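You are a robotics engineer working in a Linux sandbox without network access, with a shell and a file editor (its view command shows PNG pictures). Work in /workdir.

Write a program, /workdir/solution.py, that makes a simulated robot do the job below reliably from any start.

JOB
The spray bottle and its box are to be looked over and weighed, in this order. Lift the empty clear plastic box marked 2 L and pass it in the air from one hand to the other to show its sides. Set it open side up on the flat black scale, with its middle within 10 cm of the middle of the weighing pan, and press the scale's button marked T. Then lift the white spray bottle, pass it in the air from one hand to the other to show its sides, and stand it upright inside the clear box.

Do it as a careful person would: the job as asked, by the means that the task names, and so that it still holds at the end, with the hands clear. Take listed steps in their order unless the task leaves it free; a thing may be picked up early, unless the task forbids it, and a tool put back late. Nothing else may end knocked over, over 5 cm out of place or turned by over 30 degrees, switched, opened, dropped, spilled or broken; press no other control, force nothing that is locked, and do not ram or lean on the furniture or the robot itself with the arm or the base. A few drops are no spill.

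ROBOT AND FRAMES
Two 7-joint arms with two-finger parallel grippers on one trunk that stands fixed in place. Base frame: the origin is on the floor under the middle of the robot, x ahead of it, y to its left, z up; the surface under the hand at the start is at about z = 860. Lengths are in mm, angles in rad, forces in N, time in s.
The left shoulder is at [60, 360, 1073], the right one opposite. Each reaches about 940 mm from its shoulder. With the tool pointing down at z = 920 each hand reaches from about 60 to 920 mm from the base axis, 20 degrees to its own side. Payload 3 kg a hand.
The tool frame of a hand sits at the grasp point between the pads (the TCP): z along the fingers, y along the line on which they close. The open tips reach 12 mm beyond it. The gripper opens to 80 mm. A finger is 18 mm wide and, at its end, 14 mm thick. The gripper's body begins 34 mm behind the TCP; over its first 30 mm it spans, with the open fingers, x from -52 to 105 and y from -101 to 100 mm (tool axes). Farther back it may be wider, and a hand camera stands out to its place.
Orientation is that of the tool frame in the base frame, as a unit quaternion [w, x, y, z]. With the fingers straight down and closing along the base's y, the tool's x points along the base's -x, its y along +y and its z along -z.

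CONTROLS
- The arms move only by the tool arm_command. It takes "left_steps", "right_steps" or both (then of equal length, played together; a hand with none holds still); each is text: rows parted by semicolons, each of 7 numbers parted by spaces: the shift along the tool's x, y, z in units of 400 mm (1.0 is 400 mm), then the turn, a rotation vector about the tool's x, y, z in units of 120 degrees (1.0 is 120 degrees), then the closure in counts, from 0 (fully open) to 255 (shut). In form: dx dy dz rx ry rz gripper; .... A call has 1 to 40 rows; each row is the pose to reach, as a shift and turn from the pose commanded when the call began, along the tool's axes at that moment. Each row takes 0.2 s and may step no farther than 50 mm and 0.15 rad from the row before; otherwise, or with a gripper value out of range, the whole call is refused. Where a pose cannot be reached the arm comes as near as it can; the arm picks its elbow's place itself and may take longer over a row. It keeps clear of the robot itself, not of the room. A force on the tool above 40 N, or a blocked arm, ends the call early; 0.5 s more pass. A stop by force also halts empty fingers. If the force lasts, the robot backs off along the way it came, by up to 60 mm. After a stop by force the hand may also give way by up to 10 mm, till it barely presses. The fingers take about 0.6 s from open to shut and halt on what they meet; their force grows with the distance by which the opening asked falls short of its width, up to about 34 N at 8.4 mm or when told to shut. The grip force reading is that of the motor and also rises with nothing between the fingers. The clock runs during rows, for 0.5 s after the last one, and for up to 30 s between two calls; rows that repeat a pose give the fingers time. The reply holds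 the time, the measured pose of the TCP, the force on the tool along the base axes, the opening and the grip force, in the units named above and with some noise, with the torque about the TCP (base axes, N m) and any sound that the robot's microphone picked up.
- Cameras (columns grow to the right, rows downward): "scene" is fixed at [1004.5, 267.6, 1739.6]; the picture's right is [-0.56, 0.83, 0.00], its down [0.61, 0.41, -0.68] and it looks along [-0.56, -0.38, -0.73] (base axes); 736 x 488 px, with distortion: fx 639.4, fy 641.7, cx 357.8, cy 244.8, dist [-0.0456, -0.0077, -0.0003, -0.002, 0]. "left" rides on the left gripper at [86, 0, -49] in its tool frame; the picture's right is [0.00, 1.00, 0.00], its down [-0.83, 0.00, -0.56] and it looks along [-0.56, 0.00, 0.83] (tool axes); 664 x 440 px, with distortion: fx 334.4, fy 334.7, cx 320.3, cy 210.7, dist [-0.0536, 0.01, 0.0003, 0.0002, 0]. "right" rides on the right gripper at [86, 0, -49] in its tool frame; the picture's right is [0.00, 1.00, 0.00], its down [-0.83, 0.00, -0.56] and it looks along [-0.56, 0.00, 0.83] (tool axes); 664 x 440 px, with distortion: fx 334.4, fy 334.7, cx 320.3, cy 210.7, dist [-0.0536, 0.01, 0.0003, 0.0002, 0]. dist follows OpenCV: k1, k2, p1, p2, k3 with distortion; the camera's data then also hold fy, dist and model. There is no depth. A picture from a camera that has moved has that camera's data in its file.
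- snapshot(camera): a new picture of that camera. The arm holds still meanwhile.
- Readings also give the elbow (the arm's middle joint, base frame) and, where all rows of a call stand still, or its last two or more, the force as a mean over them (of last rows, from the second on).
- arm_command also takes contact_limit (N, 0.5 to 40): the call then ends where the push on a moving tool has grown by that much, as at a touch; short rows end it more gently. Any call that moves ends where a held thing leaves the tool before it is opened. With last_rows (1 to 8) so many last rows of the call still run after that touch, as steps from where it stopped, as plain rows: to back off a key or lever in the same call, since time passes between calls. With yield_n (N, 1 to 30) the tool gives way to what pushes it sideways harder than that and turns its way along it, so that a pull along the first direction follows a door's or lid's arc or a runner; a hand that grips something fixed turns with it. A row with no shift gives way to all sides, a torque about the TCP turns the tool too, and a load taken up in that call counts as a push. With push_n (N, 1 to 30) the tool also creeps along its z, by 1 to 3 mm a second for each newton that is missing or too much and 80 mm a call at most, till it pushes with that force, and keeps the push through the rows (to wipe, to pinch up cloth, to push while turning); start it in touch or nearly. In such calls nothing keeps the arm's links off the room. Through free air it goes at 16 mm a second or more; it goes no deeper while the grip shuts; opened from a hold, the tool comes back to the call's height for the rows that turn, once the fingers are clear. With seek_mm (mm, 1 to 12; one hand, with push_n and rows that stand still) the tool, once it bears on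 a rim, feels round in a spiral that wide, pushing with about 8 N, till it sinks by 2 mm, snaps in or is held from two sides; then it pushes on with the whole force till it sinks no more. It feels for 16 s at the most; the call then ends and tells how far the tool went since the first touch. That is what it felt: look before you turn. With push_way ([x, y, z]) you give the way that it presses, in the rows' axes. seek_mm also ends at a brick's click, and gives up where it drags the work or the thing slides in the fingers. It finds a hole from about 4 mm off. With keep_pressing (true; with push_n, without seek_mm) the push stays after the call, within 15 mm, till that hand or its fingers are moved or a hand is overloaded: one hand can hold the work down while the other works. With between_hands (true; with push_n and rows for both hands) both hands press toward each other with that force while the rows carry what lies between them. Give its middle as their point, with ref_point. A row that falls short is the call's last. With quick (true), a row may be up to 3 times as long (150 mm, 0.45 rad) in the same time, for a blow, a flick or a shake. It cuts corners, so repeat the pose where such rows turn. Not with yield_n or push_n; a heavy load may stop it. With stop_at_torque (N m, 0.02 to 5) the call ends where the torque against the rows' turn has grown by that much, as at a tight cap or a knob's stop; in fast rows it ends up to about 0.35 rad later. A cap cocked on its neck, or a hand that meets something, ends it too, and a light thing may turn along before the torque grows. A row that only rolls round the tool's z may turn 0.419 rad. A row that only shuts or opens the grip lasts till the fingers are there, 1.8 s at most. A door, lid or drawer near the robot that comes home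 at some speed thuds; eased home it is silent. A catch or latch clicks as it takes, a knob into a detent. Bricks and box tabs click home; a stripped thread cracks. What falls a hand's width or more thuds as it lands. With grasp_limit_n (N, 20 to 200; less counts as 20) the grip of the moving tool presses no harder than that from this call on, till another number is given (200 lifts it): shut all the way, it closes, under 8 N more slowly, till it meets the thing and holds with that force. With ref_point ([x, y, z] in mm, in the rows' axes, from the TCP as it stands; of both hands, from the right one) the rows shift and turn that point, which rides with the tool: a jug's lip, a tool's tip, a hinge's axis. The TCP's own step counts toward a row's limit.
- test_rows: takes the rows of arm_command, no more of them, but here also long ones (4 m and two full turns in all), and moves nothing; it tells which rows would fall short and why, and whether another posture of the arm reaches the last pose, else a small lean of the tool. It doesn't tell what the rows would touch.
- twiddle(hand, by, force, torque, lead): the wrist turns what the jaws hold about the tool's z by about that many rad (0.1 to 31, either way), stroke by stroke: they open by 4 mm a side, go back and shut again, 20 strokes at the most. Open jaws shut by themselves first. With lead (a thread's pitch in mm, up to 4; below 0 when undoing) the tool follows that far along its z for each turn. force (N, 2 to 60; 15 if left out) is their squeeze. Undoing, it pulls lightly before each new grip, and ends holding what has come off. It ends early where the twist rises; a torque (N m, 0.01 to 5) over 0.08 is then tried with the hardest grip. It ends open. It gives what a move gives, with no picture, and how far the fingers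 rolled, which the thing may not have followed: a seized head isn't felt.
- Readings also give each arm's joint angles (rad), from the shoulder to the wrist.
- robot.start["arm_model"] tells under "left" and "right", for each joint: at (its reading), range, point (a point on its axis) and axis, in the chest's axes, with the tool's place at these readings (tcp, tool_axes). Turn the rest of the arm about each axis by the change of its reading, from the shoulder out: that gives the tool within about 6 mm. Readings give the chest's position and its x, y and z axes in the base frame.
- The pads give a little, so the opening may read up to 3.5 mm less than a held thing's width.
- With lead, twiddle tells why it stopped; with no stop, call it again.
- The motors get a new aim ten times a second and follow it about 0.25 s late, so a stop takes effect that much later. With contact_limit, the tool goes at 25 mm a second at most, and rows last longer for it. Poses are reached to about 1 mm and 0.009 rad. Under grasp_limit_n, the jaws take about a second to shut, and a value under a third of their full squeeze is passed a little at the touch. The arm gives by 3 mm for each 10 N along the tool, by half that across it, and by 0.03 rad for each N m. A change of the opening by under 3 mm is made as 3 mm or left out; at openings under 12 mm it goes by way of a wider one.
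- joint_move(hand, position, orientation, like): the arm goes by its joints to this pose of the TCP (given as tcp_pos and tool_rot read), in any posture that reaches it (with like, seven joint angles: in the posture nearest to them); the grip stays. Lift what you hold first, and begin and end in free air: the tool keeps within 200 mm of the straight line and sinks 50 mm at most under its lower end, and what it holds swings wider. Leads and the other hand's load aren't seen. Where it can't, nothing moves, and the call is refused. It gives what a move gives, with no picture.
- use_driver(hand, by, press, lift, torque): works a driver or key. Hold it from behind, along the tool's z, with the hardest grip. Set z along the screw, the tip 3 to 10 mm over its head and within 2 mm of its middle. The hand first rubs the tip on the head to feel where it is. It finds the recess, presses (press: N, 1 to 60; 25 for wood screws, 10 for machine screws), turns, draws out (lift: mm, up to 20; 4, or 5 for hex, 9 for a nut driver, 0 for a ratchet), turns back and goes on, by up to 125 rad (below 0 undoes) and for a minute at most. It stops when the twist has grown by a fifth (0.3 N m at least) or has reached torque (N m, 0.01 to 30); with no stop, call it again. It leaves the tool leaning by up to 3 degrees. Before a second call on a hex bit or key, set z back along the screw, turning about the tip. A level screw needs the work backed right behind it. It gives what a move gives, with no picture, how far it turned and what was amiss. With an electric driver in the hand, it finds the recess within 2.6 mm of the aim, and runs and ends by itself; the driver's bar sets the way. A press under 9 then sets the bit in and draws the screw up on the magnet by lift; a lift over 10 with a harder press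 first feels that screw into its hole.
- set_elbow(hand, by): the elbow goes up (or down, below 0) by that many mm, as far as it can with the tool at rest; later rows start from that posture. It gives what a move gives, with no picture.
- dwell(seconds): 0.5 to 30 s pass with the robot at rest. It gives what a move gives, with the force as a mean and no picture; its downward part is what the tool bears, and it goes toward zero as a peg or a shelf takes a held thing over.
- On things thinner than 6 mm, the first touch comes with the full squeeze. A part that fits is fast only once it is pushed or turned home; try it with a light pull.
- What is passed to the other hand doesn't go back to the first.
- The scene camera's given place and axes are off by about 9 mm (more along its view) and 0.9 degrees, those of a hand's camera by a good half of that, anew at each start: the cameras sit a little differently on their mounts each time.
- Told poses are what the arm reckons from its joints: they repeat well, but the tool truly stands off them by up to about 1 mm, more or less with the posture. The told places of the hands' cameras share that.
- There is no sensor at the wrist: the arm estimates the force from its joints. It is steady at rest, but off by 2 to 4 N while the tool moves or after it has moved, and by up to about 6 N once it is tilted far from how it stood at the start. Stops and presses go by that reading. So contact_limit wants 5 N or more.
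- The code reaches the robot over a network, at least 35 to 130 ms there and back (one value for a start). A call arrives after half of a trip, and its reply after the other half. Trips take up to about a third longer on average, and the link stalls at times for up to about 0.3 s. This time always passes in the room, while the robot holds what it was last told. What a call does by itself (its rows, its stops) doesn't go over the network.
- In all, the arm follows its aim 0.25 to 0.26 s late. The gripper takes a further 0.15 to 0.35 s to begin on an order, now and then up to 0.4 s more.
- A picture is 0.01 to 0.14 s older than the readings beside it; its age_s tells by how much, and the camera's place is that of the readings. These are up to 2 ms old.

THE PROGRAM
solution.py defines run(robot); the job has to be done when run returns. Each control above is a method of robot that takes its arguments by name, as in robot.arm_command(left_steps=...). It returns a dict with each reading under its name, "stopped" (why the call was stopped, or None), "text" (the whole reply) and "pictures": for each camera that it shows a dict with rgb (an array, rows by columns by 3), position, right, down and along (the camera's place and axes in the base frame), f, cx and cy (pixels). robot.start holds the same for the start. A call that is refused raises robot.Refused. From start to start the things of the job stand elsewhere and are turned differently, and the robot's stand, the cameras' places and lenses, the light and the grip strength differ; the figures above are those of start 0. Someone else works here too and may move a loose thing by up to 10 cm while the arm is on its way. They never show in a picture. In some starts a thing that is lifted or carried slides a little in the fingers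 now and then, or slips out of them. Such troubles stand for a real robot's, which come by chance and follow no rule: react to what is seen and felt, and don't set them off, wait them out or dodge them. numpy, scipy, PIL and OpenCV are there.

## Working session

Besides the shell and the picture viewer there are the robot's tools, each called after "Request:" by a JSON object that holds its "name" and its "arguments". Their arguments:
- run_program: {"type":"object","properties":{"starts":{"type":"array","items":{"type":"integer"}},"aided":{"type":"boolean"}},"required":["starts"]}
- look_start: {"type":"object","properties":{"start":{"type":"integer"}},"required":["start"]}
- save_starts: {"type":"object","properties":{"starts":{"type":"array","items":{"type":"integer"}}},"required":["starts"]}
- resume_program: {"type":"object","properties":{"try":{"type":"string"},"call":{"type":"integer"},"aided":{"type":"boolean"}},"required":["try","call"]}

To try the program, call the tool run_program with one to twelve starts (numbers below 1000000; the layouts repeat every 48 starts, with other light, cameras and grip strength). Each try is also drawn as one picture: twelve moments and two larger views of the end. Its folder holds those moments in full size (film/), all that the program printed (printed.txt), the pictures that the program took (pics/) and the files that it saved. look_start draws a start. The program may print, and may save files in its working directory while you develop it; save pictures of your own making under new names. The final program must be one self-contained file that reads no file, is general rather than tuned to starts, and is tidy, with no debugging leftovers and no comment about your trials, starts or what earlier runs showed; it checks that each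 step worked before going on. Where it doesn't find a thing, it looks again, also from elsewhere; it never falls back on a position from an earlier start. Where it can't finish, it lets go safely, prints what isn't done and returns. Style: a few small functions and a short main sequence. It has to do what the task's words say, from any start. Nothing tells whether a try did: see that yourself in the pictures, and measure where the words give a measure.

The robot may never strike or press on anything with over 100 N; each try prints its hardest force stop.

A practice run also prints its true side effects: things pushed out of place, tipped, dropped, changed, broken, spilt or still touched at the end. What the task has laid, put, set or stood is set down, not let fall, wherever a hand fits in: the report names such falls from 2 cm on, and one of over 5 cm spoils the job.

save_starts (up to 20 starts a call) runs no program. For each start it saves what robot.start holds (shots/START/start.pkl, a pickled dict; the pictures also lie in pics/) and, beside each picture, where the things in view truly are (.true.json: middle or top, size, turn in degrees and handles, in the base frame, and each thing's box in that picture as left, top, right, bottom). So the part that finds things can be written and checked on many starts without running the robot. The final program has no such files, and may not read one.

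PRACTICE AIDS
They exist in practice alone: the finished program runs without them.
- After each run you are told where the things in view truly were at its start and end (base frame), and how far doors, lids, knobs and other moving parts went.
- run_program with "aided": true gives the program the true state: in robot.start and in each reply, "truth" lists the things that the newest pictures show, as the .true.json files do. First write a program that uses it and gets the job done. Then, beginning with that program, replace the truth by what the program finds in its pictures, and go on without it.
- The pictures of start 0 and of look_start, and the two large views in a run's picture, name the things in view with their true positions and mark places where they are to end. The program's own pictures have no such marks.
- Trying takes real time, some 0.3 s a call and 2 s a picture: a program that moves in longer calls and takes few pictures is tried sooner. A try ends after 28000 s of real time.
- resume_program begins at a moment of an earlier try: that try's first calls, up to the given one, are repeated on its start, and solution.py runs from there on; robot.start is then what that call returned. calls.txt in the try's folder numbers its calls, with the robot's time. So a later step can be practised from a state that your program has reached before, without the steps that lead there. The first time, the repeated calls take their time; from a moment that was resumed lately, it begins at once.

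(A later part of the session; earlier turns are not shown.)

```bash
cd /workdir && cat dev/main.py | sed -n 1,430p
```

```text
"""Pass the clear box from hand to hand, tare it on the scale, then pass the spray bottle and stand it in the box.

Poses are 4x4 matrices in the base frame, lengths are in mm and headings in degrees.
"""
from collections import namedtuple
from itertools import combinations

import cv2
import numpy as np
from numpy.linalg import inv, norm
from scipy.ndimage import gaussian_filter1d
from scipy.optimize import least_squares
from scipy.spatial.transform import Rotation

HANDS = ("left", "right")
OTHER = {"left": "right", "right": "left"}
SIDE = {"left": 1, "right": -1}
TABLE = 860.0
TRAVEL = 1270.0         # height at which a hand clears everything on the table
LOW = 45                # height at which things are carried over the bare table
PAN, BOX_FLOOR = 18, 4  # heights over the foot of the scale and of the box
REACH = 60              # pixels searched on either side of an expected edge
SEEN = 0.33             # edge support from which an outline counts as found


class Trouble(Exception):
    """A step did not work out and has to be tried again."""


# ---------------------------------------------------------------- geometry

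def frame(point=(0, 0, 0), turn=(0, 0, 0)):
    """Pose from a point and a rotation vector."""
    pose = np.eye(4)
    pose[:3, :3], pose[:3, 3] = Rotation.from_rotvec(np.radians(turn)).as_matrix(), point
    return pose


def level(point, yaw=0):
    return frame(point, (0, 0, yaw))


def tool(point, yaw=0, lean=0, roll=0):
    """Hand pose with the fingers down, then leaning toward the heading yaw and rolled sideways."""
    return level(point, yaw) @ frame(turn=(0, -lean, 0)) @ frame(turn=(roll, 0, 0)) @ frame(turn=(0, 180, 0))


def place(pose, points):
    return np.asarray(points, float) @ pose[:3, :3].T + pose[:3, 3]


def raised(pose, by):
    return frame((0, 0, by)) @ pose


def backed(pose, by):
    return pose @ frame((0, 0, -by))


def turn_of(pose):
    return np.degrees(Rotation.from_matrix(pose[:3, :3]).as_rotvec())


def heading(vector):
    return np.degrees(np.arctan2(vector[1], vector[0]))


def wrap(angle):
    return (angle + 180) % 360 - 180


def near(a, b, mm, degrees):
    return norm(a[:3, 3] - b[:3, 3]) < mm and norm(turn_of(inv(a) @ b)) < degrees


def facing(box, yaw):
    """Of the two equal poses of the box, the one whose long axis points nearer to yaw."""
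    return box if abs(wrap(heading(box[:, 0]) - yaw)) <= 90 else box @ level((0, 0, 0), 180)


def viewpoint(point, yaw, pitch, distance):
    """Hand pose whose camera looks at a point along the heading yaw, pitched down."""
    return tool(point, yaw, 56 - pitch) @ frame((0.56 * distance - 86, 0, 49 - 0.83 * distance))


def wrist(hand, pose):
    """Heading of a hand pose, unwrapped about the middle of the wrist's range, and its offset from that middle."""
    middle = heading(pose[:2, 3] - (60, 360 * SIDE[hand])) - 45 * SIDE[hand]
    offset = wrap(heading(pose[:, 1]) - 90 - middle)
    return middle + offset, offset


def between(hand, a, b, share):
    """Pose on the way from a to b, turning the way round that the wrist allows."""
    u, v = wrist(hand, a)[0], wrist(hand, b)[0]
    lean_a, lean_b = inv(level(a[:3, 3], u)) @ a, inv(level(b[:3, 3], v)) @ b
    point = a[:3, 3] + (b[:3, 3] - a[:3, 3]) * share
    return level(point, u + (v - u) * share) @ lean_a @ frame(turn=turn_of(inv(lean_a) @ lean_b) * share)


# ---------------------------------------------------------------- the things

def slab(half_x, half_y, radius, heights, x=0, y=0):
    """Corners of a rounded rectangle at each of the heights."""
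    arc = np.radians(np.concatenate([np.linspace(a, a + 90, 5) for a in (0, 90, 180, 270)]))
    signs = np.repeat([(1, 1), (-1, 1), (-1, -1), (1, -1)], 5, axis=0)
    outline = signs * (half_x - radius, half_y - radius) + radius * np.c_[np.cos(arc), np.sin(arc)] + (x, y)
    return np.vstack([np.c_[outline, np.full(20, z)] for z in heights])


def prism(profile, half_y):
    return np.array([(x, y, z) for x, z in profile for y in (-half_y, half_y)], float)


def ring(half_x, half_y, radius, height, x=0):
    """Evenly spaced points round a rounded rectangle."""
    corners = slab(half_x, half_y, radius, [height, height], x)[:21]
    along = np.r_[0, np.cumsum(norm(np.diff(corners, axis=0), axis=1))]
    return np.column_stack([np.interp(np.arange(0, along[-1], 14), along, c) for c in corners.T])


# Weights on the logarithms of red, green and blue by which a part stands out from what is round it.
PALE, TEAL, DARK, LIGHT = (-0.5, 0, 1.5), (-1, 0.5, 0.5), (-1, 0, 0), (0, 1, 0)

# parts: convex pieces with their colours. probes: (cue, points at one height, weight) for the coarse search,
# which tries the yaws. floors: the heights at which it can come to stand.
Thing = namedtuple("Thing", "name parts probes yaws floors")
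BOX = Thing("box",
            [(slab(126, 85, 48, [74, 82]), PALE), (np.vstack([slab(99, 61, 30, [1]), slab(114, 74, 36, [74])]), PALE),
             (slab(116, 46, 7, [27, 74]), PALE)],
            [("pale", ring(121, 81, 42, 82), 1), ("pale", ring(128, 88, 48, 82), -1)],
            range(0, 180, 4), (TABLE, TABLE + PAN))
SCALE = Thing("scale",  # the origin lies under the middle of the pan
              [(np.vstack([slab(106.5, 80.5, 20, [7], -19.5), slab(109.5, 83.5, 20, [PAN], -19.5)]), DARK),
               (slab(12.5, 30.3, 1, [PAN], -103.5), LIGHT)],
              [("dark", ring(105.5, 79.5, 16, PAN, -19.5), 1), ("dark", ring(113.5, 87.5, 24, PAN, -19.5), -1),
               ("dark", ring(9, 27, 2, PAN, -103.5), -0.5)],
              range(0, 360, 4), (TABLE,))
BOTTLE = Thing("bottle",  # x points along the nozzle
               [(np.vstack([slab(52, 29, 28, [3, 95]), slab(46, 26, 25, [118]), slab(18, 16, 16, [170])]), PALE),
                (slab(14, 14, 14, [170, 207]), PALE), (slab(16, 16, 16, [207, 226]), TEAL),
                (prism([(-35, 238), (-30, 257), (-22, 265), (45, 269), (47, 249), (15, 238), (-15, 236)], 11), PALE),
                (prism([(-35, 238), (-37, 228), (-33, 225), (-15, 236)], 11), PALE),
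                (slab(6, 7.5, 2, [252, 267], 53), TEAL)],
               [("teal", [(0, 0, 216)], 0.6), ("teal", [(53, 0, 260)], 0.6), ("teal", [(41, 0, 225)], 0.2),
                ("white", [(x, 0, 258) for x in (-20, 0, 20, 38)], 0.4), ("white", [(0, 0, 185)], 0.1),
                ("white", [(-20, 0, 135), (20, 0, 135)], 0.2)],
               range(0, 360, 8), (TABLE, TABLE + PAN + BOX_FLOOR))
BUTTON = (-104, -55, 21)

# pose: the hand in the thing's frame. widths: the openings that a good hold gives.
# play: how far the thing may shift along and turn about the hand's axes while it is held.
Grasp = namedtuple("Grasp", "thing pose widths play")
WALL_PLAY, HEAD_PLAY = (5, 2, 5, 2, 3, 2), (4, 0.7, 4, 0.3, 3, 0.3)
BOX_END = Grasp(BOX, tool((116, 0, 53), -90, 0, -12), (1.2, 24), WALL_PLAY)
BOX_SIDE = Grasp(BOX, tool((-35, 70, 58), 0, 0, -12), (1.2, 9), WALL_PLAY)
# The bottle hangs steadily only from its head, so both hands share that when it is passed.
HEAD_TOP = [Grasp(BOTTLE, tool((0, 0, 246), yaw), (19, 29), HEAD_PLAY) for yaw in (0, 180)]
HEAD_FRONT = Grasp(BOTTLE, tool((19, 0, 251), 180, 25), (19, 29), HEAD_PLAY)
HEAD_BACK = Grasp(BOTTLE, tool((-17, 0, 249), 0, 70), (19, 29), HEAD_PLAY)


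# ---------------------------------------------------------------- seeing

def sample(image, pixels, mode=cv2.INTER_LINEAR):
    return cv2.remap(image, np.float32(pixels), None, mode)


def table_grid(cell, height=TABLE):
    x, y = np.mgrid[250:1020:cell, -820:700:cell]
    return np.dstack([x, y, np.full(x.shape, height)])


class View:
    """A picture of a hand camera, with the hand's own fingers masked out."""

    def __init__(self, hand, picture, tcp, opening, mount):
        self.hand, self.tcp, self.opening, self.told = hand, tcp, opening, np.eye(4)
        self.told[:3] = np.column_stack([picture[key] for key in ("right", "down", "along", "position")])
        self.lens = (picture["f"], picture["fy"]), (picture["cx"], picture["cy"]), picture["dist"]
        self.log = cv2.GaussianBlur(np.log(np.float32(picture["rgb"]) + 20), (0, 0), 0.8)
        self.seat(mount)

    def seat(self, mount):
        """Apply the correction for how the camera sits on its mount."""
        self.pose, self.clear = self.told @ mount, np.ones(self.log.shape[:2], np.float32)
        half = self.opening / 2
        finger = np.vstack([slab(11, 10, 1, [14], y=half + 8), slab(13, 24, 1, [-34], y=half + 22)])
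        for side in (1, -1):
            self.hide(place(self.tcp, finger * (1, side, 1)))

    def hide(self, points):
        cv2.fillConvexPoly(self.clear, cv2.convexHull(np.int32(self.project(points))), 0)

    def project(self, points):
        focal, centre, dist = self.lens
        local = place(inv(self.pose), points)
        flat = np.clip(local[..., :2] / np.maximum(local[..., 2:], 1e-3), -1.6, 1.6)
        r2 = (flat ** 2).sum(-1, keepdims=True)
        return np.float32(flat * (1 + dist[0] * r2 + dist[1] * r2 ** 2) * focal + centre)

    def cue(self, name):
        """Map of a colour, or of the inner (+) and outer (-) sides of pale or dark edges."""
        red, green, blue = self.log.transpose(2, 0, 1)
        if name == "teal":
            found = np.clip(np.minimum(green - red, blue - red + 0.1) * 5 - 0.75, 0, 1) * (abs(blue - green) < 0.35)
        elif name == "white":
            found = np.clip((blue - red + 0.35) * 6, 0, 1) * np.clip((red - 4.3) * 3, 0, 1) - 0.3
        else:
            shade = self.log @ np.float32(PALE if name == "pale" else DARK)
            found = np.tanh((shade - cv2.GaussianBlur(shade, (0, 0), 5)) * 12)
        return np.float32(found * self.clear)


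def table_texture(view, grid):
    """The table top as if seen from straight above, and where the view covers it."""
    pixels = view.project(grid)
    grey = sample(view.log.mean(2), pixels)
    covered = cv2.erode(np.uint8(sample(view.clear, pixels) > 0.99), np.ones((41, 41), np.uint8))
    return cv2.GaussianBlur(grey, (0, 0), 0.7) - cv2.GaussianBlur(grey, (0, 0), 6), covered


def matches(first, second):
    """Pairs of cells at which two table textures show the same mark."""
    shared = np.pad((first[1] & second[1])[45:-45, 45:-45], 45)
    corners = cv2.goodFeaturesToTrack(np.clip(first[0], -0.1, 0.1), 250, 0.002, 14, mask=shared, blockSize=9)
    pairs = []
    for col, row in [] if corners is None else np.int32(corners[:, 0]):
        patch, area = first[0][row - 14:row + 15, col - 14:col + 15], second[0][row - 44:row + 45, col - 44:col + 45]
        score = cv2.matchTemplate(area, patch, cv2.TM_CCOEFF_NORMED)
        i, j = np.unravel_index(score.argmax(), score.shape)
        if score[i, j] > 0.7 and 0 < i < 60 and 0 < j < 60:
            cuts = score[i - 1:i + 2, j], score[i, j - 1:j + 2]
            fine = [(c - a) / (4 * b - 2 * a - 2 * c + 1e-9) for a, b, c in cuts]
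            pairs.append([(row, col, 0), (row + i - 30 + fine[0], col + j - 30 + fine[1], 0)])
    return np.reshape(pairs, (-1, 2, 3))


def calibrate(views):
    """Mount corrections of both cameras that make all views agree about the marks on the table."""
    grid = table_grid(1)
    textures = {view: table_texture(view, grid) for view in views}
    pairs = []
    for both in combinations(views, 2):
        marks = matches(*map(textures.get, both)) + grid[0, 0]
        pairs.append([(view, place(inv(view.pose), marks[:, k])) for k, view in enumerate(both)])

    def mounts(x):
        return {hand: frame(part[:3], part[3:]) for hand, part in zip(HANDS, x.reshape(2, 6))}

    def misses(x):
        out, mount = [x / np.tile([12, 12, 12, 1, 1, 1], 2)], mounts(x)
        for pair in pairs:
            spots, slopes = [], []
            for view, rays in pair:
                camera = view.told @ mount[view.hand]
                rays = rays @ camera[:3, :3].T
                slopes.append((rays[:, 0] + 1j * rays[:, 1]) / rays[:, 2])
                spots.append(complex(*camera[:2, 3]) + slopes[-1] * (TABLE - camera[2, 3]))
            # A mark above the table misses only along the parallax, so its miss across it still counts.
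            miss = (spots[0] - spots[1]) * np.exp(-1j * np.angle(slopes[0] - slopes[1]))
            out += [miss.real, miss.imag]
        return np.concatenate(out)

    x = np.zeros(12)
    for scale, loss in ((6, "cauchy"), (3, "cauchy"), (1.5, "cauchy"), (0.7, "arctan")):
        x = least_squares(misses, x, loss=loss, f_scale=scale).x
    if np.mean(abs(misses(x)) < 0.5) < 0.2:
        raise Trouble("the cameras disagree about the table")
    return mounts(x)


def candidates(views, thing, height, cell=3):
    """The likeliest poses of a thing that stands at the given height."""
    cues = {name: [view.cue(name) for view in views] for name in {probe[0] for probe in thing.probes}}
    layers = []
    for name, points, weight in thing.probes:
        grid = table_grid(cell, height + points[0][2])
        layer = sum(sample(cue, view.project(grid)) for view, cue in zip(views, cues[name]))
        layers += [(layer * weight / len(points), point) for point in points]
    peaks = []
    for yaw in thing.yaws:
        turn = level((0, 0, 0), yaw)[:2, :3] / cell
        score = sum(np.roll(layer, -np.int32(np.round(turn @ point)), (0, 1)) for layer, point in layers)
        peaks.append((score.max(), level((*grid.reshape(-1, 3)[score.argmax(), :2], height), yaw)))
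    poses = []
    for _, pose in sorted(peaks, key=lambda peak: -peak[0]):
        if not any(near(pose, other, 20, 14) for other in poses):
            poses.append(pose)
    return poses[:4]


def edges(view, parts, pose):
    """How outline points shift with the pose, the edge strength along their normals, and the share in view."""
    labels, rows = np.zeros_like(view.clear), []
    far_first = sorted(parts, key=lambda p: (p[1] != DARK, -norm(place(pose, p[0].mean(0)) - view.pose[:3, 3])))
    for label, (corners, colour) in enumerate(far_first, 1):
        pixels = view.project(place(pose, corners))
        hull = cv2.convexHull(pixels, returnPoints=False)[:, 0]
        cv2.fillConvexPoly(labels, np.int32(np.round(pixels[hull])), label)
        for a, b in zip(hull, np.roll(hull, -1)):
            du, dv = pixels[b] - pixels[a]
            length = np.hypot(du, dv)
            count = int(length / (3 if colour == TEAL else 6) + 0.6)
            spots = [corners[a] + (corners[b] - corners[a]) * (i + 0.5) / count for i in range(count)]
            rows += [(*spot, dv / length, -du / length, label, *colour) for spot in spots]
    if not rows:
        return np.zeros((0, 6)), np.zeros((0, 2 * REACH + 1)), 0
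    points, normals, label, colour = np.split(np.array(rows), [3, 5, 6], axis=1)
    pixels = view.project(place(pose, points))
    lines = pixels[:, None] + normals[:, None] * np.arange(-REACH - 1, REACH + 2)[:, None]
    inner, outer = sample(labels, lines[:, [REACH - 1, REACH + 3]], cv2.INTER_NEAREST).T
    clear = sample(view.clear, lines) > 0.99
    visible = (inner == label[:, 0]) & ((outer == 0) | (colour != PALE).any(1)) & clear[:, REACH + 1]
    shade = (sample(view.log, lines) * colour[:, None]).sum(2)
    strength = np.tanh(8 * np.maximum(shade[:, :-2] - shade[:, 2:], 0)) * clear[:, :-2] * clear[:, 2:]
    shifts = [((view.project(place(pose @ frame(d[:3], d[3:]), points)) - pixels) * normals).sum(1) for d in np.eye(6)]
    return np.column_stack(shifts)[visible], strength[visible], clear[:, REACH + 1].mean()


def support(strength):
    """How much stronger the edges are on an outline than beside it."""
    on, *beside = (strength[:, REACH + k - 2:REACH + k + 3].max(1).mean() for k in (0, -24, -16, -9, 9, 16, 24))
    return on - np.mean(beside)


def fit(views, thing, pose, spread=(9, 9, 0, 0, 0, 8), about=None):
    """Lay a thing's outline on the edges in the views; gives its pose, its support, and that in the fullest view.

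    spread is how far it may have shifted along and turned about the axes of the frame about.
    """
    about = pose if about is None else about
    own = inv(about) @ pose
    parts = [(place(own, corners), colour) for corners, colour in thing.parts]
    random, spread = np.random.default_rng(0), np.add(spread, 1e-4)
    scatter, moved = np.diag(spread ** 2), np.zeros(6)
    for blur in (7, 6, 5, 4, 3, 2.5, 2, 1.5, 1, 1, 1):
        found = [edges(view, parts, about) for view in views]
        shifts, strength = (np.vstack([each[k] for each in found]) for k in (0, 1))
        if len(shifts) < 45:
            return pose, 0, 0
        soft = gaussian_filter1d(strength, blur) * max(1, blur / 1.5)
        tries = random.multivariate_normal(np.zeros(6), scatter, 1500)
        columns = np.clip(np.int32(np.round(tries @ shifts.T)) + REACH, 0, 2 * REACH)
        score = soft[np.arange(len(soft)), columns].mean(1) - 0.003 * (((moved + tries) / spread) ** 2).sum(1)
        best = tries[np.argsort(-score)[:50]]
        step = best.mean(0)
        scatter, moved = 1.8 * np.cov(best.T) + np.outer(step, step) / 2, moved + step
        about = about @ frame(step[:3], step[3:])
    return about @ own, support(strength), max(support(rows) * share ** 2 for _, rows, share in found if len(rows))


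def lies_at(views, thing, known):
    """The refined pose of a thing if the views show it about where it was known, else None."""
    pose, backing, _ = fit(views, thing, known)
    return pose if backing > SEEN and near(pose, known, 14, 10) else None


def detect(views, thing, heights):
    """The pose of a standing thing anywhere in the views, or None."""
    fits = [fit(views, thing, pose) for height in heights if views for pose in candidates(views, thing, height)]
    pose, overall, fullest = max(fits, key=lambda f: f[1] + f[2], default=(None, 0, 0))
    return pose if overall > SEEN + 0.05 and fullest > SEEN + 0.12 else None


def bare_spot(views, wish):
    """The place near the wished one where the table is most evenly coloured."""
    disc = np.vstack([ring(r, r, r, 0) for r in range(10, 100, 15)])

    def clutter(spot):
        seen = [(view, view.project(spot + disc[None])) for view in views]
        spreads = [np.std(sample(view.log, pixels) @ PALE) for view, pixels in seen if sample(view.clear, pixels).all()]
        return min(spreads, default=0.3) + norm(spot - wish) / 500

    return min((wish + (x, y, 0) for x in (-40, 0, 40) for y in (-80, -40, 0, 40, 80)), key=clutter)


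def head_moved(before, after, bottle):
    """Whether two views of the hand that holds the bottle differ where its neck and head should be."""
    for corners, _ in BOTTLE.parts[1:]:
        after.hide(place(bottle, corners))
    change = (after.log - before.log)[after.clear < before.clear]
    return np.mean(abs(change - np.median(change, 0)).max(1) > 0.25) > 0.3


def shows_weight(view, scale):
    """Whether the display has a figure in its first place, which is blank at zero."""
    face = np.array([[(x, y, PAN) for y in range(-25, 26)] for x in range(-112, -94)])
    shade = sample(view.log, view.project(place(scale, face)))[..., 1]
    return np.percentile(shade, 80) - np.percentile(shade[:, -7:], 15) > 0.15


# ---------------------------------------------------------------- moving

class Rig:
    """The robot, with what is known about the things and the job."""

    def __init__(self, robot):
        self.robot, self.state = robot, dict(robot.start)
        self.aim = {hand: self.tcp(hand) for hand in HANDS}
        self.closure = dict.fromkeys(HANDS, 0)
        self.mount = dict.fromkeys(HANDS, np.eye(4))
        self.held = {}   # hand -> Grasp
        self.hold = {}   # hand -> its pose in the frame of the held thing, as last seen
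        self.width = {}  # hand -> its opening when it took hold
        self.at = {}     # name of a thing -> where it last stood
        self.aside = {}  # hand -> a place within its reach where the bottle is out of the way
        self.lost = []   # things that slipped out and have to be looked for
        self.done = set()

    def tcp(self, hand):
        pose = frame(self.state[hand + "_tcp_pos"])
        pose[:3, :3] = Rotation.from_quat(np.roll(self.state[hand + "_tool_rot"], -1)).as_matrix()
        return pose

    def carried(self, hand):
        return self.tcp(hand) @ inv(self.hold[hand])

    def view(self, hand):
        picture = self.robot.snapshot(camera=hand)["pictures"][hand]
        return View(hand, picture, self.tcp(hand), self.state[hand + "_opening"], self.mount[hand])

    def send(self, paths, **options):
        """Play hand poses as rows; tells whether they ran to their end."""
        for hand, path in paths.items():
            steps = [inv(self.aim[hand]) @ pose for pose in path]
            rows = [" ".join(f"{v:.5f}" for v in (*step[:3, 3] / 400, *turn_of(step) / 120)) for step in steps]
            options[hand + "_steps"] = ";".join(f"{row} {self.closure[hand]}" for row in rows)
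        self.state.update(self.robot.arm_command(**options))
        for hand, path in paths.items():
```

```bash
cd /workdir && cat dev/main.py | sed -n 430,850p
```

```text
        for hand, path in paths.items():
            arrived = not self.state["stopped"] and near(self.tcp(hand), path[-1], 3, 1.2)
            self.aim[hand] = path[-1] if arrived else self.tcp(hand)
        for hand, grasp in list(self.held.items()):
            if self.state[hand + "_opening"] < grasp.widths[0] * 0.7:
                self.at[grasp.thing.name] = self.carried(hand)
                self.lost.append(self.held.pop(hand).thing)
                raise Trouble(f"the {grasp.thing.name} slipped out of the {hand} hand")
        return not self.state["stopped"]

    def move(self, goals, step=40, exact=(), **options):
        """Take hands to poses in eased rows. The exact hands have to arrive; only a contact limit may stop the move."""
        if all(near(self.aim[hand], goal, 1, 0.3) for hand, goal in goals.items()):
            return
        size = 0
        for hand, goal in goals.items():
            way = [between(hand, self.aim[hand], goal, share) for share in np.linspace(0, 1, 9)]
            for part in (inv(a) @ b for a, b in zip(way, way[1:])):
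                size = max(size, 8 * norm(part[:3, 3]) / step, 8 * norm(turn_of(part)) / 7.3)
        count = int(np.ceil(size)) + 4
        pace = np.minimum(np.minimum(np.arange(1, count + 1), np.arange(count, 0, -1)), 3)
        shares = np.cumsum(pace) / pace.sum()
        calls = [{hand: [between(hand, self.aim[hand], goal, share) for share in shares[k:k + 22]]
                  for hand, goal in goals.items()} for k in range(0, count, 22)]
        if not all(self.send(paths, **options) for paths in calls) and "contact_limit" not in options:
            raise Trouble(self.state["stopped"])
        for hand in exact:
            if not near(self.tcp(hand), goals[hand], 9, 4):
                raise Trouble(f"the {hand} hand did not get to its place")

    def jaws(self, hand, opening):
        if opening:
            self.held.pop(hand, None)
        self.closure[hand] = round(255 * (1 - opening / 80))
        self.send({hand: [self.aim[hand]] * 4})

    def close_on(self, hand, grasp, pose):
        """Go gently from just behind a grasp onto the thing at this pose and take hold of it."""
        self.move({hand: pose @ grasp.pose}, 15, [hand], contact_limit=14)
        self.jaws(hand, 0)
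        if not grasp.widths[0] < self.state[hand + "_opening"] < grasp.widths[1]:
            raise Trouble(f"the {hand} hand missed the {grasp.thing.name}")
        self.held[hand], self.hold[hand], self.width[hand] = grasp, grasp.pose, self.state[hand + "_opening"]

    def carry(self, hand, pose, step=28, **options):
        """Take what the hand holds to a pose. If it tips on the way, it prises the fingers apart."""
        self.move({hand: pose @ self.hold[hand]}, step, [] if options else [hand], **options)
        if self.state[hand + "_opening"] > self.width[hand] + 3:
            raise Trouble(f"the {self.held[hand].thing.name} has tipped in the {hand} hand")

    def lift(self, hand, height):
        """Raise what the hand holds to at least this height over the table."""
        self.carry(hand, raised(self.carried(hand), max(0, TABLE + height - self.carried(hand)[2, 3])), 20)

    def let_go(self, hand, opening=80):
        if self.closure[hand]:
            self.jaws(hand, opening)
        self.move({hand: raised(backed(self.aim[hand], 110), 10)}, 25)

    def rise(self, hand):
        if self.aim[hand][2, 3] < TRAVEL - 60:
            self.move({hand: raised(self.aim[hand], TRAVEL - self.aim[hand][2, 3])})

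    def rest(self, hand):
        self.rise(hand)
        self.closure[hand] = 0
        self.move({hand: tool((440, 370 * SIDE[hand], TRAVEL + 30))})

    def withdraw(self):
        """Bring the empty hands away from whatever they are at."""
        hands = [hand for hand in HANDS if hand not in self.held]
        for hand in hands:
            if self.aim[hand][2, 3] < TRAVEL - 5:
                self.let_go(hand)
        for hand in hands:
            self.rest(hand)


# ---------------------------------------------------------------- skills

STATIONS = [((480, 330, 1260), -50, -12), ((470, 230, 1310), 0, -18), ((520, 210, 1230), 45, -12),
            ((560, 480, 1330), -20, -15), ((600, 180, 1340), -30, -5), ((400, 260, 1360), 15, -25)]


def look_round(rig, stations):
    """Views of the empty hands from stations over the table, mirrored for the right hand."""
    hands, views = [hand for hand in HANDS if hand not in rig.held], []
    for hand in hands:
        rig.rise(hand)
    for (x, y, z), yaw, lean in stations:
        rig.move({hand: tool((x, y * SIDE[hand], z), yaw * SIDE[hand], lean) for hand in hands})
        views += [rig.view(hand) for hand in hands]
    return views


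def look_over(rig, pose):
    """A view onto the surroundings of a pose, by the nearest empty hand."""
    rig.withdraw()
    hand = max(set(HANDS) - set(rig.held), key=lambda hand: SIDE[hand] * pose[1, 3])
    way = pose[:2, 3] - (60, 300 * SIDE[hand])
    lean = heading((420, norm(way) - 350)) - 34
    rig.move({hand: level((60, 300 * SIDE[hand], 0), heading(way)) @ tool((430, 0, 1320), 0, lean)})
    return [rig.view(hand)]


def find(rig, thing, views=()):
    """Find a standing thing: in the given views, from above its last place, or by looking round."""
    last = rig.at.get(thing.name)
    for look in (lambda: views, lambda: [] if last is None else look_over(rig, last),
                 lambda: look_round(rig, STATIONS[:3]), lambda: look_round(rig, STATIONS[3:])):
        pose = detect(look(), thing, (TABLE,) if last is None else thing.floors)
        if pose is not None:
            rig.at[thing.name] = pose
            return
    raise Trouble(f"the {thing.name} is not to be seen standing anywhere")


def still_there(rig, thing, views):
    """Whether the views show a thing where it was last known. Either way its pose is brought up to date."""
    pose = lies_at(views, thing, rig.at[thing.name])
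    if pose is None:
        find(rig, thing, views)
        return False
    rig.at[thing.name] = pose
    return True


def check_hold(rig, hand, views):
    """Measure in the views whether the thing sits as taken, has slid or has tipped; tells whether they show it."""
    grasp, tcp = rig.held[hand], rig.tcp(hand)
    guesses = (0, 1), (0, (3, 1, 3, 1, 4, 1)), (0, (1, 2, 2, 4, 1, 1)), (-24, (1, 2, 2, 4, 1, 1))
    fits = [fit(views, grasp.thing, tcp @ frame(turn=(tip, 0, 0)) @ inv(rig.hold[hand]),
                np.multiply(grasp.play, slack), tcp) for tip, slack in guesses]
    pose, backing, _ = next(each for each in fits if each[1] > max(other[1] for other in fits) - 0.04)
    if backing > SEEN:
        rig.hold[hand] = inv(pose) @ tcp
    if not near(rig.hold[hand], grasp.pose, 35, 13):
        raise Trouble(f"the {grasp.thing.name} hangs askew in the {hand} hand")
    return backing > SEEN


def hold_at(rig, hand, pose, watch):
    """Take the thing to a pose and have the other hand see how it sits, from the viewpoint watch or beside it."""
    rig.carry(hand, pose)
    for turn in (0, 15, 30):
        rig.move({OTHER[hand]: pose @ level((0, 0, 0), turn * SIDE[hand]) @ inv(pose) @ watch})
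        views = [rig.view(OTHER[hand])]
        if check_hold(rig, hand, views):
            return views
    raise Trouble(f"the {rig.held[hand].thing.name} is not to be seen in the {hand} hand")


def lift_off(rig, hand, pose):
    """Lift the thing just taken at this pose; tells whether it is the bottle and has slid in the fingers."""
    before = rig.view(hand)
    rig.carry(hand, raised(pose, LOW), 12)
    return rig.held[hand].thing is BOTTLE and head_moved(before, rig.view(hand), rig.carried(hand))


def pick(rig, hand, choose, watched=False):
    """Lift a thing by the grasp that choose gives for its place, looking again on the way in case it is moved.

    A pick is watched by the other hand where the hand's own camera cannot take in the whole thing.
    """
    watcher, retaken = OTHER[hand] if watched else hand, False
    rig.rise(watcher)
    for yaw in (70, 90, 50, 80):
        grasp, pose = choose()
        name, close_by = grasp.thing.name, backed(pose @ grasp.pose, 120)
        rig.at[name], watch = pose, viewpoint(place(pose, (0, 0, 100)), yaw * SIDE[hand], 45, 450)
        rig.rise(hand)
        for stage in (raised(close_by, TRAVEL - close_by[2, 3]), close_by, backed(close_by, -65)):
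            rig.move({hand: stage, watcher: watch} if watched else {hand: stage})
            if not still_there(rig, grasp.thing, [rig.view(watcher)]):
                break
        else:
            rig.close_on(hand, grasp, rig.at[name])
            if not lift_off(rig, hand, rig.at[name]) or retaken:
                return rig.rest(OTHER[hand])
            print(f"The {name} slid in the {hand} hand and is taken anew.")
            set_down(rig, hand, rig.at[name])
            retaken = True
    raise Trouble(f"the {name} keeps being elsewhere than it was seen")


def hand_over(rig, giver, grasp, pose, watch):
    """Pass the thing in the air; the taker has it once the giver's fingers are open."""
    taker = OTHER[giver]
    rig.lift(giver, pose[2, 3] - TABLE)
    hold_at(rig, giver, pose, watch)
    rig.move({taker: backed(rig.carried(giver) @ grasp.pose, 90)}, exact=[taker])
    rig.close_on(taker, grasp, rig.carried(giver))
    rig.jaws(giver, 80)


def set_down(rig, hand, pose, opening=80):
    """Lower the thing until it bears on what is under it, and let go. It bears early if it has slid in the fingers."""
    name = rig.held[hand].thing.name
    for limit, early in ((6, 6), (9, LOW)):
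        rig.carry(hand, raised(pose, -12), 6, contact_limit=limit)
        if rig.carried(hand)[2, 3] < pose[2, 3] + early:
            rig.at[name] = pose
            return rig.let_go(hand, opening)
    rig.carry(hand, raised(rig.carried(hand), 40), 15)
    raise Trouble(f"something is in the way under the {name}")


def put_down(rig, hand, goal):
    """Take what the hand holds to a goal on the table, over the box if that is in the way."""
    box = rig.at["box"]
    gaps = norm(np.linspace(rig.carried(hand)[:2, 3], goal[:2, 3]) - box[:2, 3], axis=1)
    crosses = rig.held[hand].thing is BOTTLE and gaps.min() < np.clip(gaps[0] - 5, 100, 200)
    rig.lift(hand, box[2, 3] - TABLE + 125 if crosses else LOW)
    rig.carry(hand, raised(goal, rig.carried(hand)[2, 3] - TABLE))
    rig.carry(hand, raised(goal, LOW), 20)
    set_down(rig, hand, goal)


def shift_bottle(rig, hand):
    """Unless it stands about there, move the bottle by its head to its place on that hand's side."""
    def choose():
        def cost(grasp):
            (start, off_start), (end, off_end) = (wrist(hand, p @ grasp.pose) for p in (rig.at["bottle"], goal))
            return abs(end - start) + 1000 * (max(abs(off_start), abs(off_end)) > 150)
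        return min(HEAD_TOP, key=cost), rig.at["bottle"]

    goal = rig.aside[hand]
    if not near(rig.at["bottle"], goal, 110, 25):
        pick(rig, hand, choose)
        put_down(rig, hand, goal)
        still_there(rig, BOTTLE, [rig.view(hand)])


# ---------------------------------------------------------------- the job

def meeting(rig, thing, height=100):
    """The thing's pose over the bare strip of table in front of the scale, where the hands meet."""
    y, yaw = (30, 90) if thing is BOX else (-80, 270)
    return level((rig.at["scale"][0, 3] - 290, y, TABLE + height), yaw)


def box_place(rig):
    """The box's pose on the pan: aslant, so that the button stays free and the left hand reaches in lengthwise."""
    return rig.at["scale"] @ level((5, 28, PAN), 125)


def bottle_in_box(rig):
    return norm((rig.at["bottle"] - rig.at["box"])[:2, 3]) < 80


def survey(rig):
    """find the scale, the box and the bottle"""
    rig.mount = dict.fromkeys(HANDS, np.eye(4))
    views = look_round(rig, STATIONS[:4])
    rig.mount = calibrate(views)
    for view in views:
        view.seat(rig.mount[view.hand])
    for thing in (SCALE, BOX, BOTTLE):
        find(rig, thing, views)
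    rig.aside["right"] = level(bare_spot(views, rig.at["scale"][:3, 3] - (260, 400, 0)), 250)
    rig.aside["left"] = frame((0, 300, 0)) @ meeting(rig, BOTTLE, 0)


def clear_way(rig):
    """stand the bottle out of the way to the scale"""
    shift_bottle(rig, "right")
    rig.rest("right")


def pass_box(rig):
    """pass the box from the left hand to the right"""
    pick(rig, "left", lambda: (BOX_END, facing(rig.at["box"], 70)), watched=True)
    pose = meeting(rig, BOX)
    hand_over(rig, "left", BOX_SIDE, pose, viewpoint(place(pose, (-10, 0, 82)), 90, 62, 270))


def set_box(rig):
    """set the box on the scale"""
    rig.withdraw()
    if "right" not in rig.held:
        pick(rig, "right", lambda: (BOX_SIDE, facing(rig.at["box"], 100)), watched=True)
    watch = viewpoint(place(rig.at["scale"], (0, 10, 80)), -52, 42, 500)
    rig.move({"left": watch})
    if not still_there(rig, SCALE, [rig.view("left")]):
        raise Trouble("the scale was not where it had been")
    hold_at(rig, "right", raised(box_place(rig), 70), watch)
    set_down(rig, "right", box_place(rig), 60)
    check_box(rig, [rig.view("left")])
    rig.rest("left")


def check_box(rig, views):
    """The box has to be at its place on the pan, or it is set and tared anew."""
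    still_there(rig, BOX, views)
    rig.at["box"] = facing(rig.at["box"], heading(box_place(rig)[:, 0]))
    if not near(rig.at["box"], box_place(rig), 25, 12):
        rig.done -= {set_box, press_tare}
        raise Trouble("the box is not at its place on the scale")


def press_tare(rig):
    """press T"""
    def on_button(height):
        return rig.at["scale"] @ tool(np.add(BUTTON, (0, 0, height)), 35, 14) @ frame((-9, 0, -12))

    def display():
        rig.move({"right": backed(on_button(0), 115)})
        view = rig.view("right")
        view.hide(place(rig.at["box"], BOX.parts[1][0]))
        if not still_there(rig, SCALE, [view]):
            check_box(rig, look_over(rig, rig.at["box"]))
            raise Trouble("the scale was not where it had been")
        return shows_weight(view, rig.at["scale"])

    rig.closure["right"] = 255
    weighed = display()
    for depth in (6, 8, 11):
        rig.move({"right": on_button(8)}, 25, ["right"], contact_limit=14)
        rig.move({"right": on_button(-depth)}, 2, contact_limit=3 * depth)
        clicked = "click" in rig.state["text"]
        if not display() and (clicked or weighed):
            return rig.rest("right")
    raise Trouble("the scale did not go to zero")


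def pass_bottle(rig):
    """pass the bottle from the right hand to the left"""
    shift_bottle(rig, "right")
    pick(rig, "right", lambda: (HEAD_FRONT, rig.at["bottle"]))
    rig.carry("right", meeting(rig, BOTTLE, LOW))
    pose = meeting(rig, BOTTLE)
    hand_over(rig, "right", HEAD_BACK, pose, viewpoint(place(pose, (0, 0, 160)), -45, 30, 370))


def stand_bottle(rig):
    """stand the bottle in the box"""
    rig.withdraw()
    if "left" not in rig.held:
        if not bottle_in_box(rig):
            shift_bottle(rig, "left")
        pick(rig, "left", lambda: (HEAD_BACK, rig.at["bottle"]), watched=True)
    rig.lift("left", 140)
    rig.carry("left", frame((0, 100, 0)) @ meeting(rig, BOTTLE, 140))
    watch = viewpoint(place(rig.at["scale"], (0, 30, 190)), 48, 42, 400)
    rig.move({"right": watch})
    check_box(rig, [rig.view("right")])
    rig.move({"right": watch})
    spot = rig.at["box"] @ level((20, 0, BOX_FLOOR), 188)
    views = hold_at(rig, "left", raised(spot, 115), watch)
    if lies_at(views, BOX, rig.at["box"]) is None:
        raise Trouble("the box was not where it had been")
    hold_at(rig, "left", raised(spot, 30), watch)
    set_down(rig, "left", spot)


def check_end(rig):
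    """see the bottle upright in the box, with the hands clear"""
    rig.rest("left")
    rig.move({"right": viewpoint(place(rig.at["scale"], (0, 30, 190)), 48, 42, 400)})
    still_there(rig, BOTTLE, [rig.view("right")])
    if not bottle_in_box(rig):
        rig.done.discard(stand_bottle)
        raise Trouble("the bottle stands outside the box")
    rig.withdraw()


JOB = (survey, clear_way, pass_box, set_box, press_tare, pass_bottle, stand_bottle, check_end)


def free_hands(rig):
    """Put down what is held, the way it was taken so that it settles however it hangs, and clear the hands."""
    rig.withdraw()
    for hand, grasp in list(rig.held.items()):
        rig.hold[hand], rig.width[hand] = grasp.pose, np.inf
        in_front = grasp.thing is BOX or near(rig.carried(hand), meeting(rig, BOTTLE), 60, 20)
        put_down(rig, hand, meeting(rig, grasp.thing, 0) if in_front else rig.aside[hand])
        rig.rest(hand)


def recover(rig):
    """Free the hands and find again what has slipped out."""
    free_hands(rig)
    while rig.lost:
        find(rig, rig.lost[-1])
        rig.lost.pop()


def give_up(rig):
    try:
        free_hands(rig)
    except (Trouble, rig.robot.Refused) as why:
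        print("Could not clear the hands:", why)
    print("Not done:", "; ".join(step.__doc__ for step in JOB if step not in rig.done))


def run(robot):
    rig, troubles, unsettled = Rig(robot), 0, False
    while len(rig.done) < len(JOB):
        step = next(step for step in JOB if step not in rig.done)
        try:
            if unsettled:
                recover(rig)
            step(rig)
            rig.done.add(step)
            unsettled = False
        except (Trouble, robot.Refused) as why:
            print(f"Trouble while trying to {step.__doc__}: {why}")
            troubles, unsettled = troubles + 1, True
            if troubles == 8:
                return give_up(rig)
    print("Done: the bottle stands in the tared box on the scale.")
```

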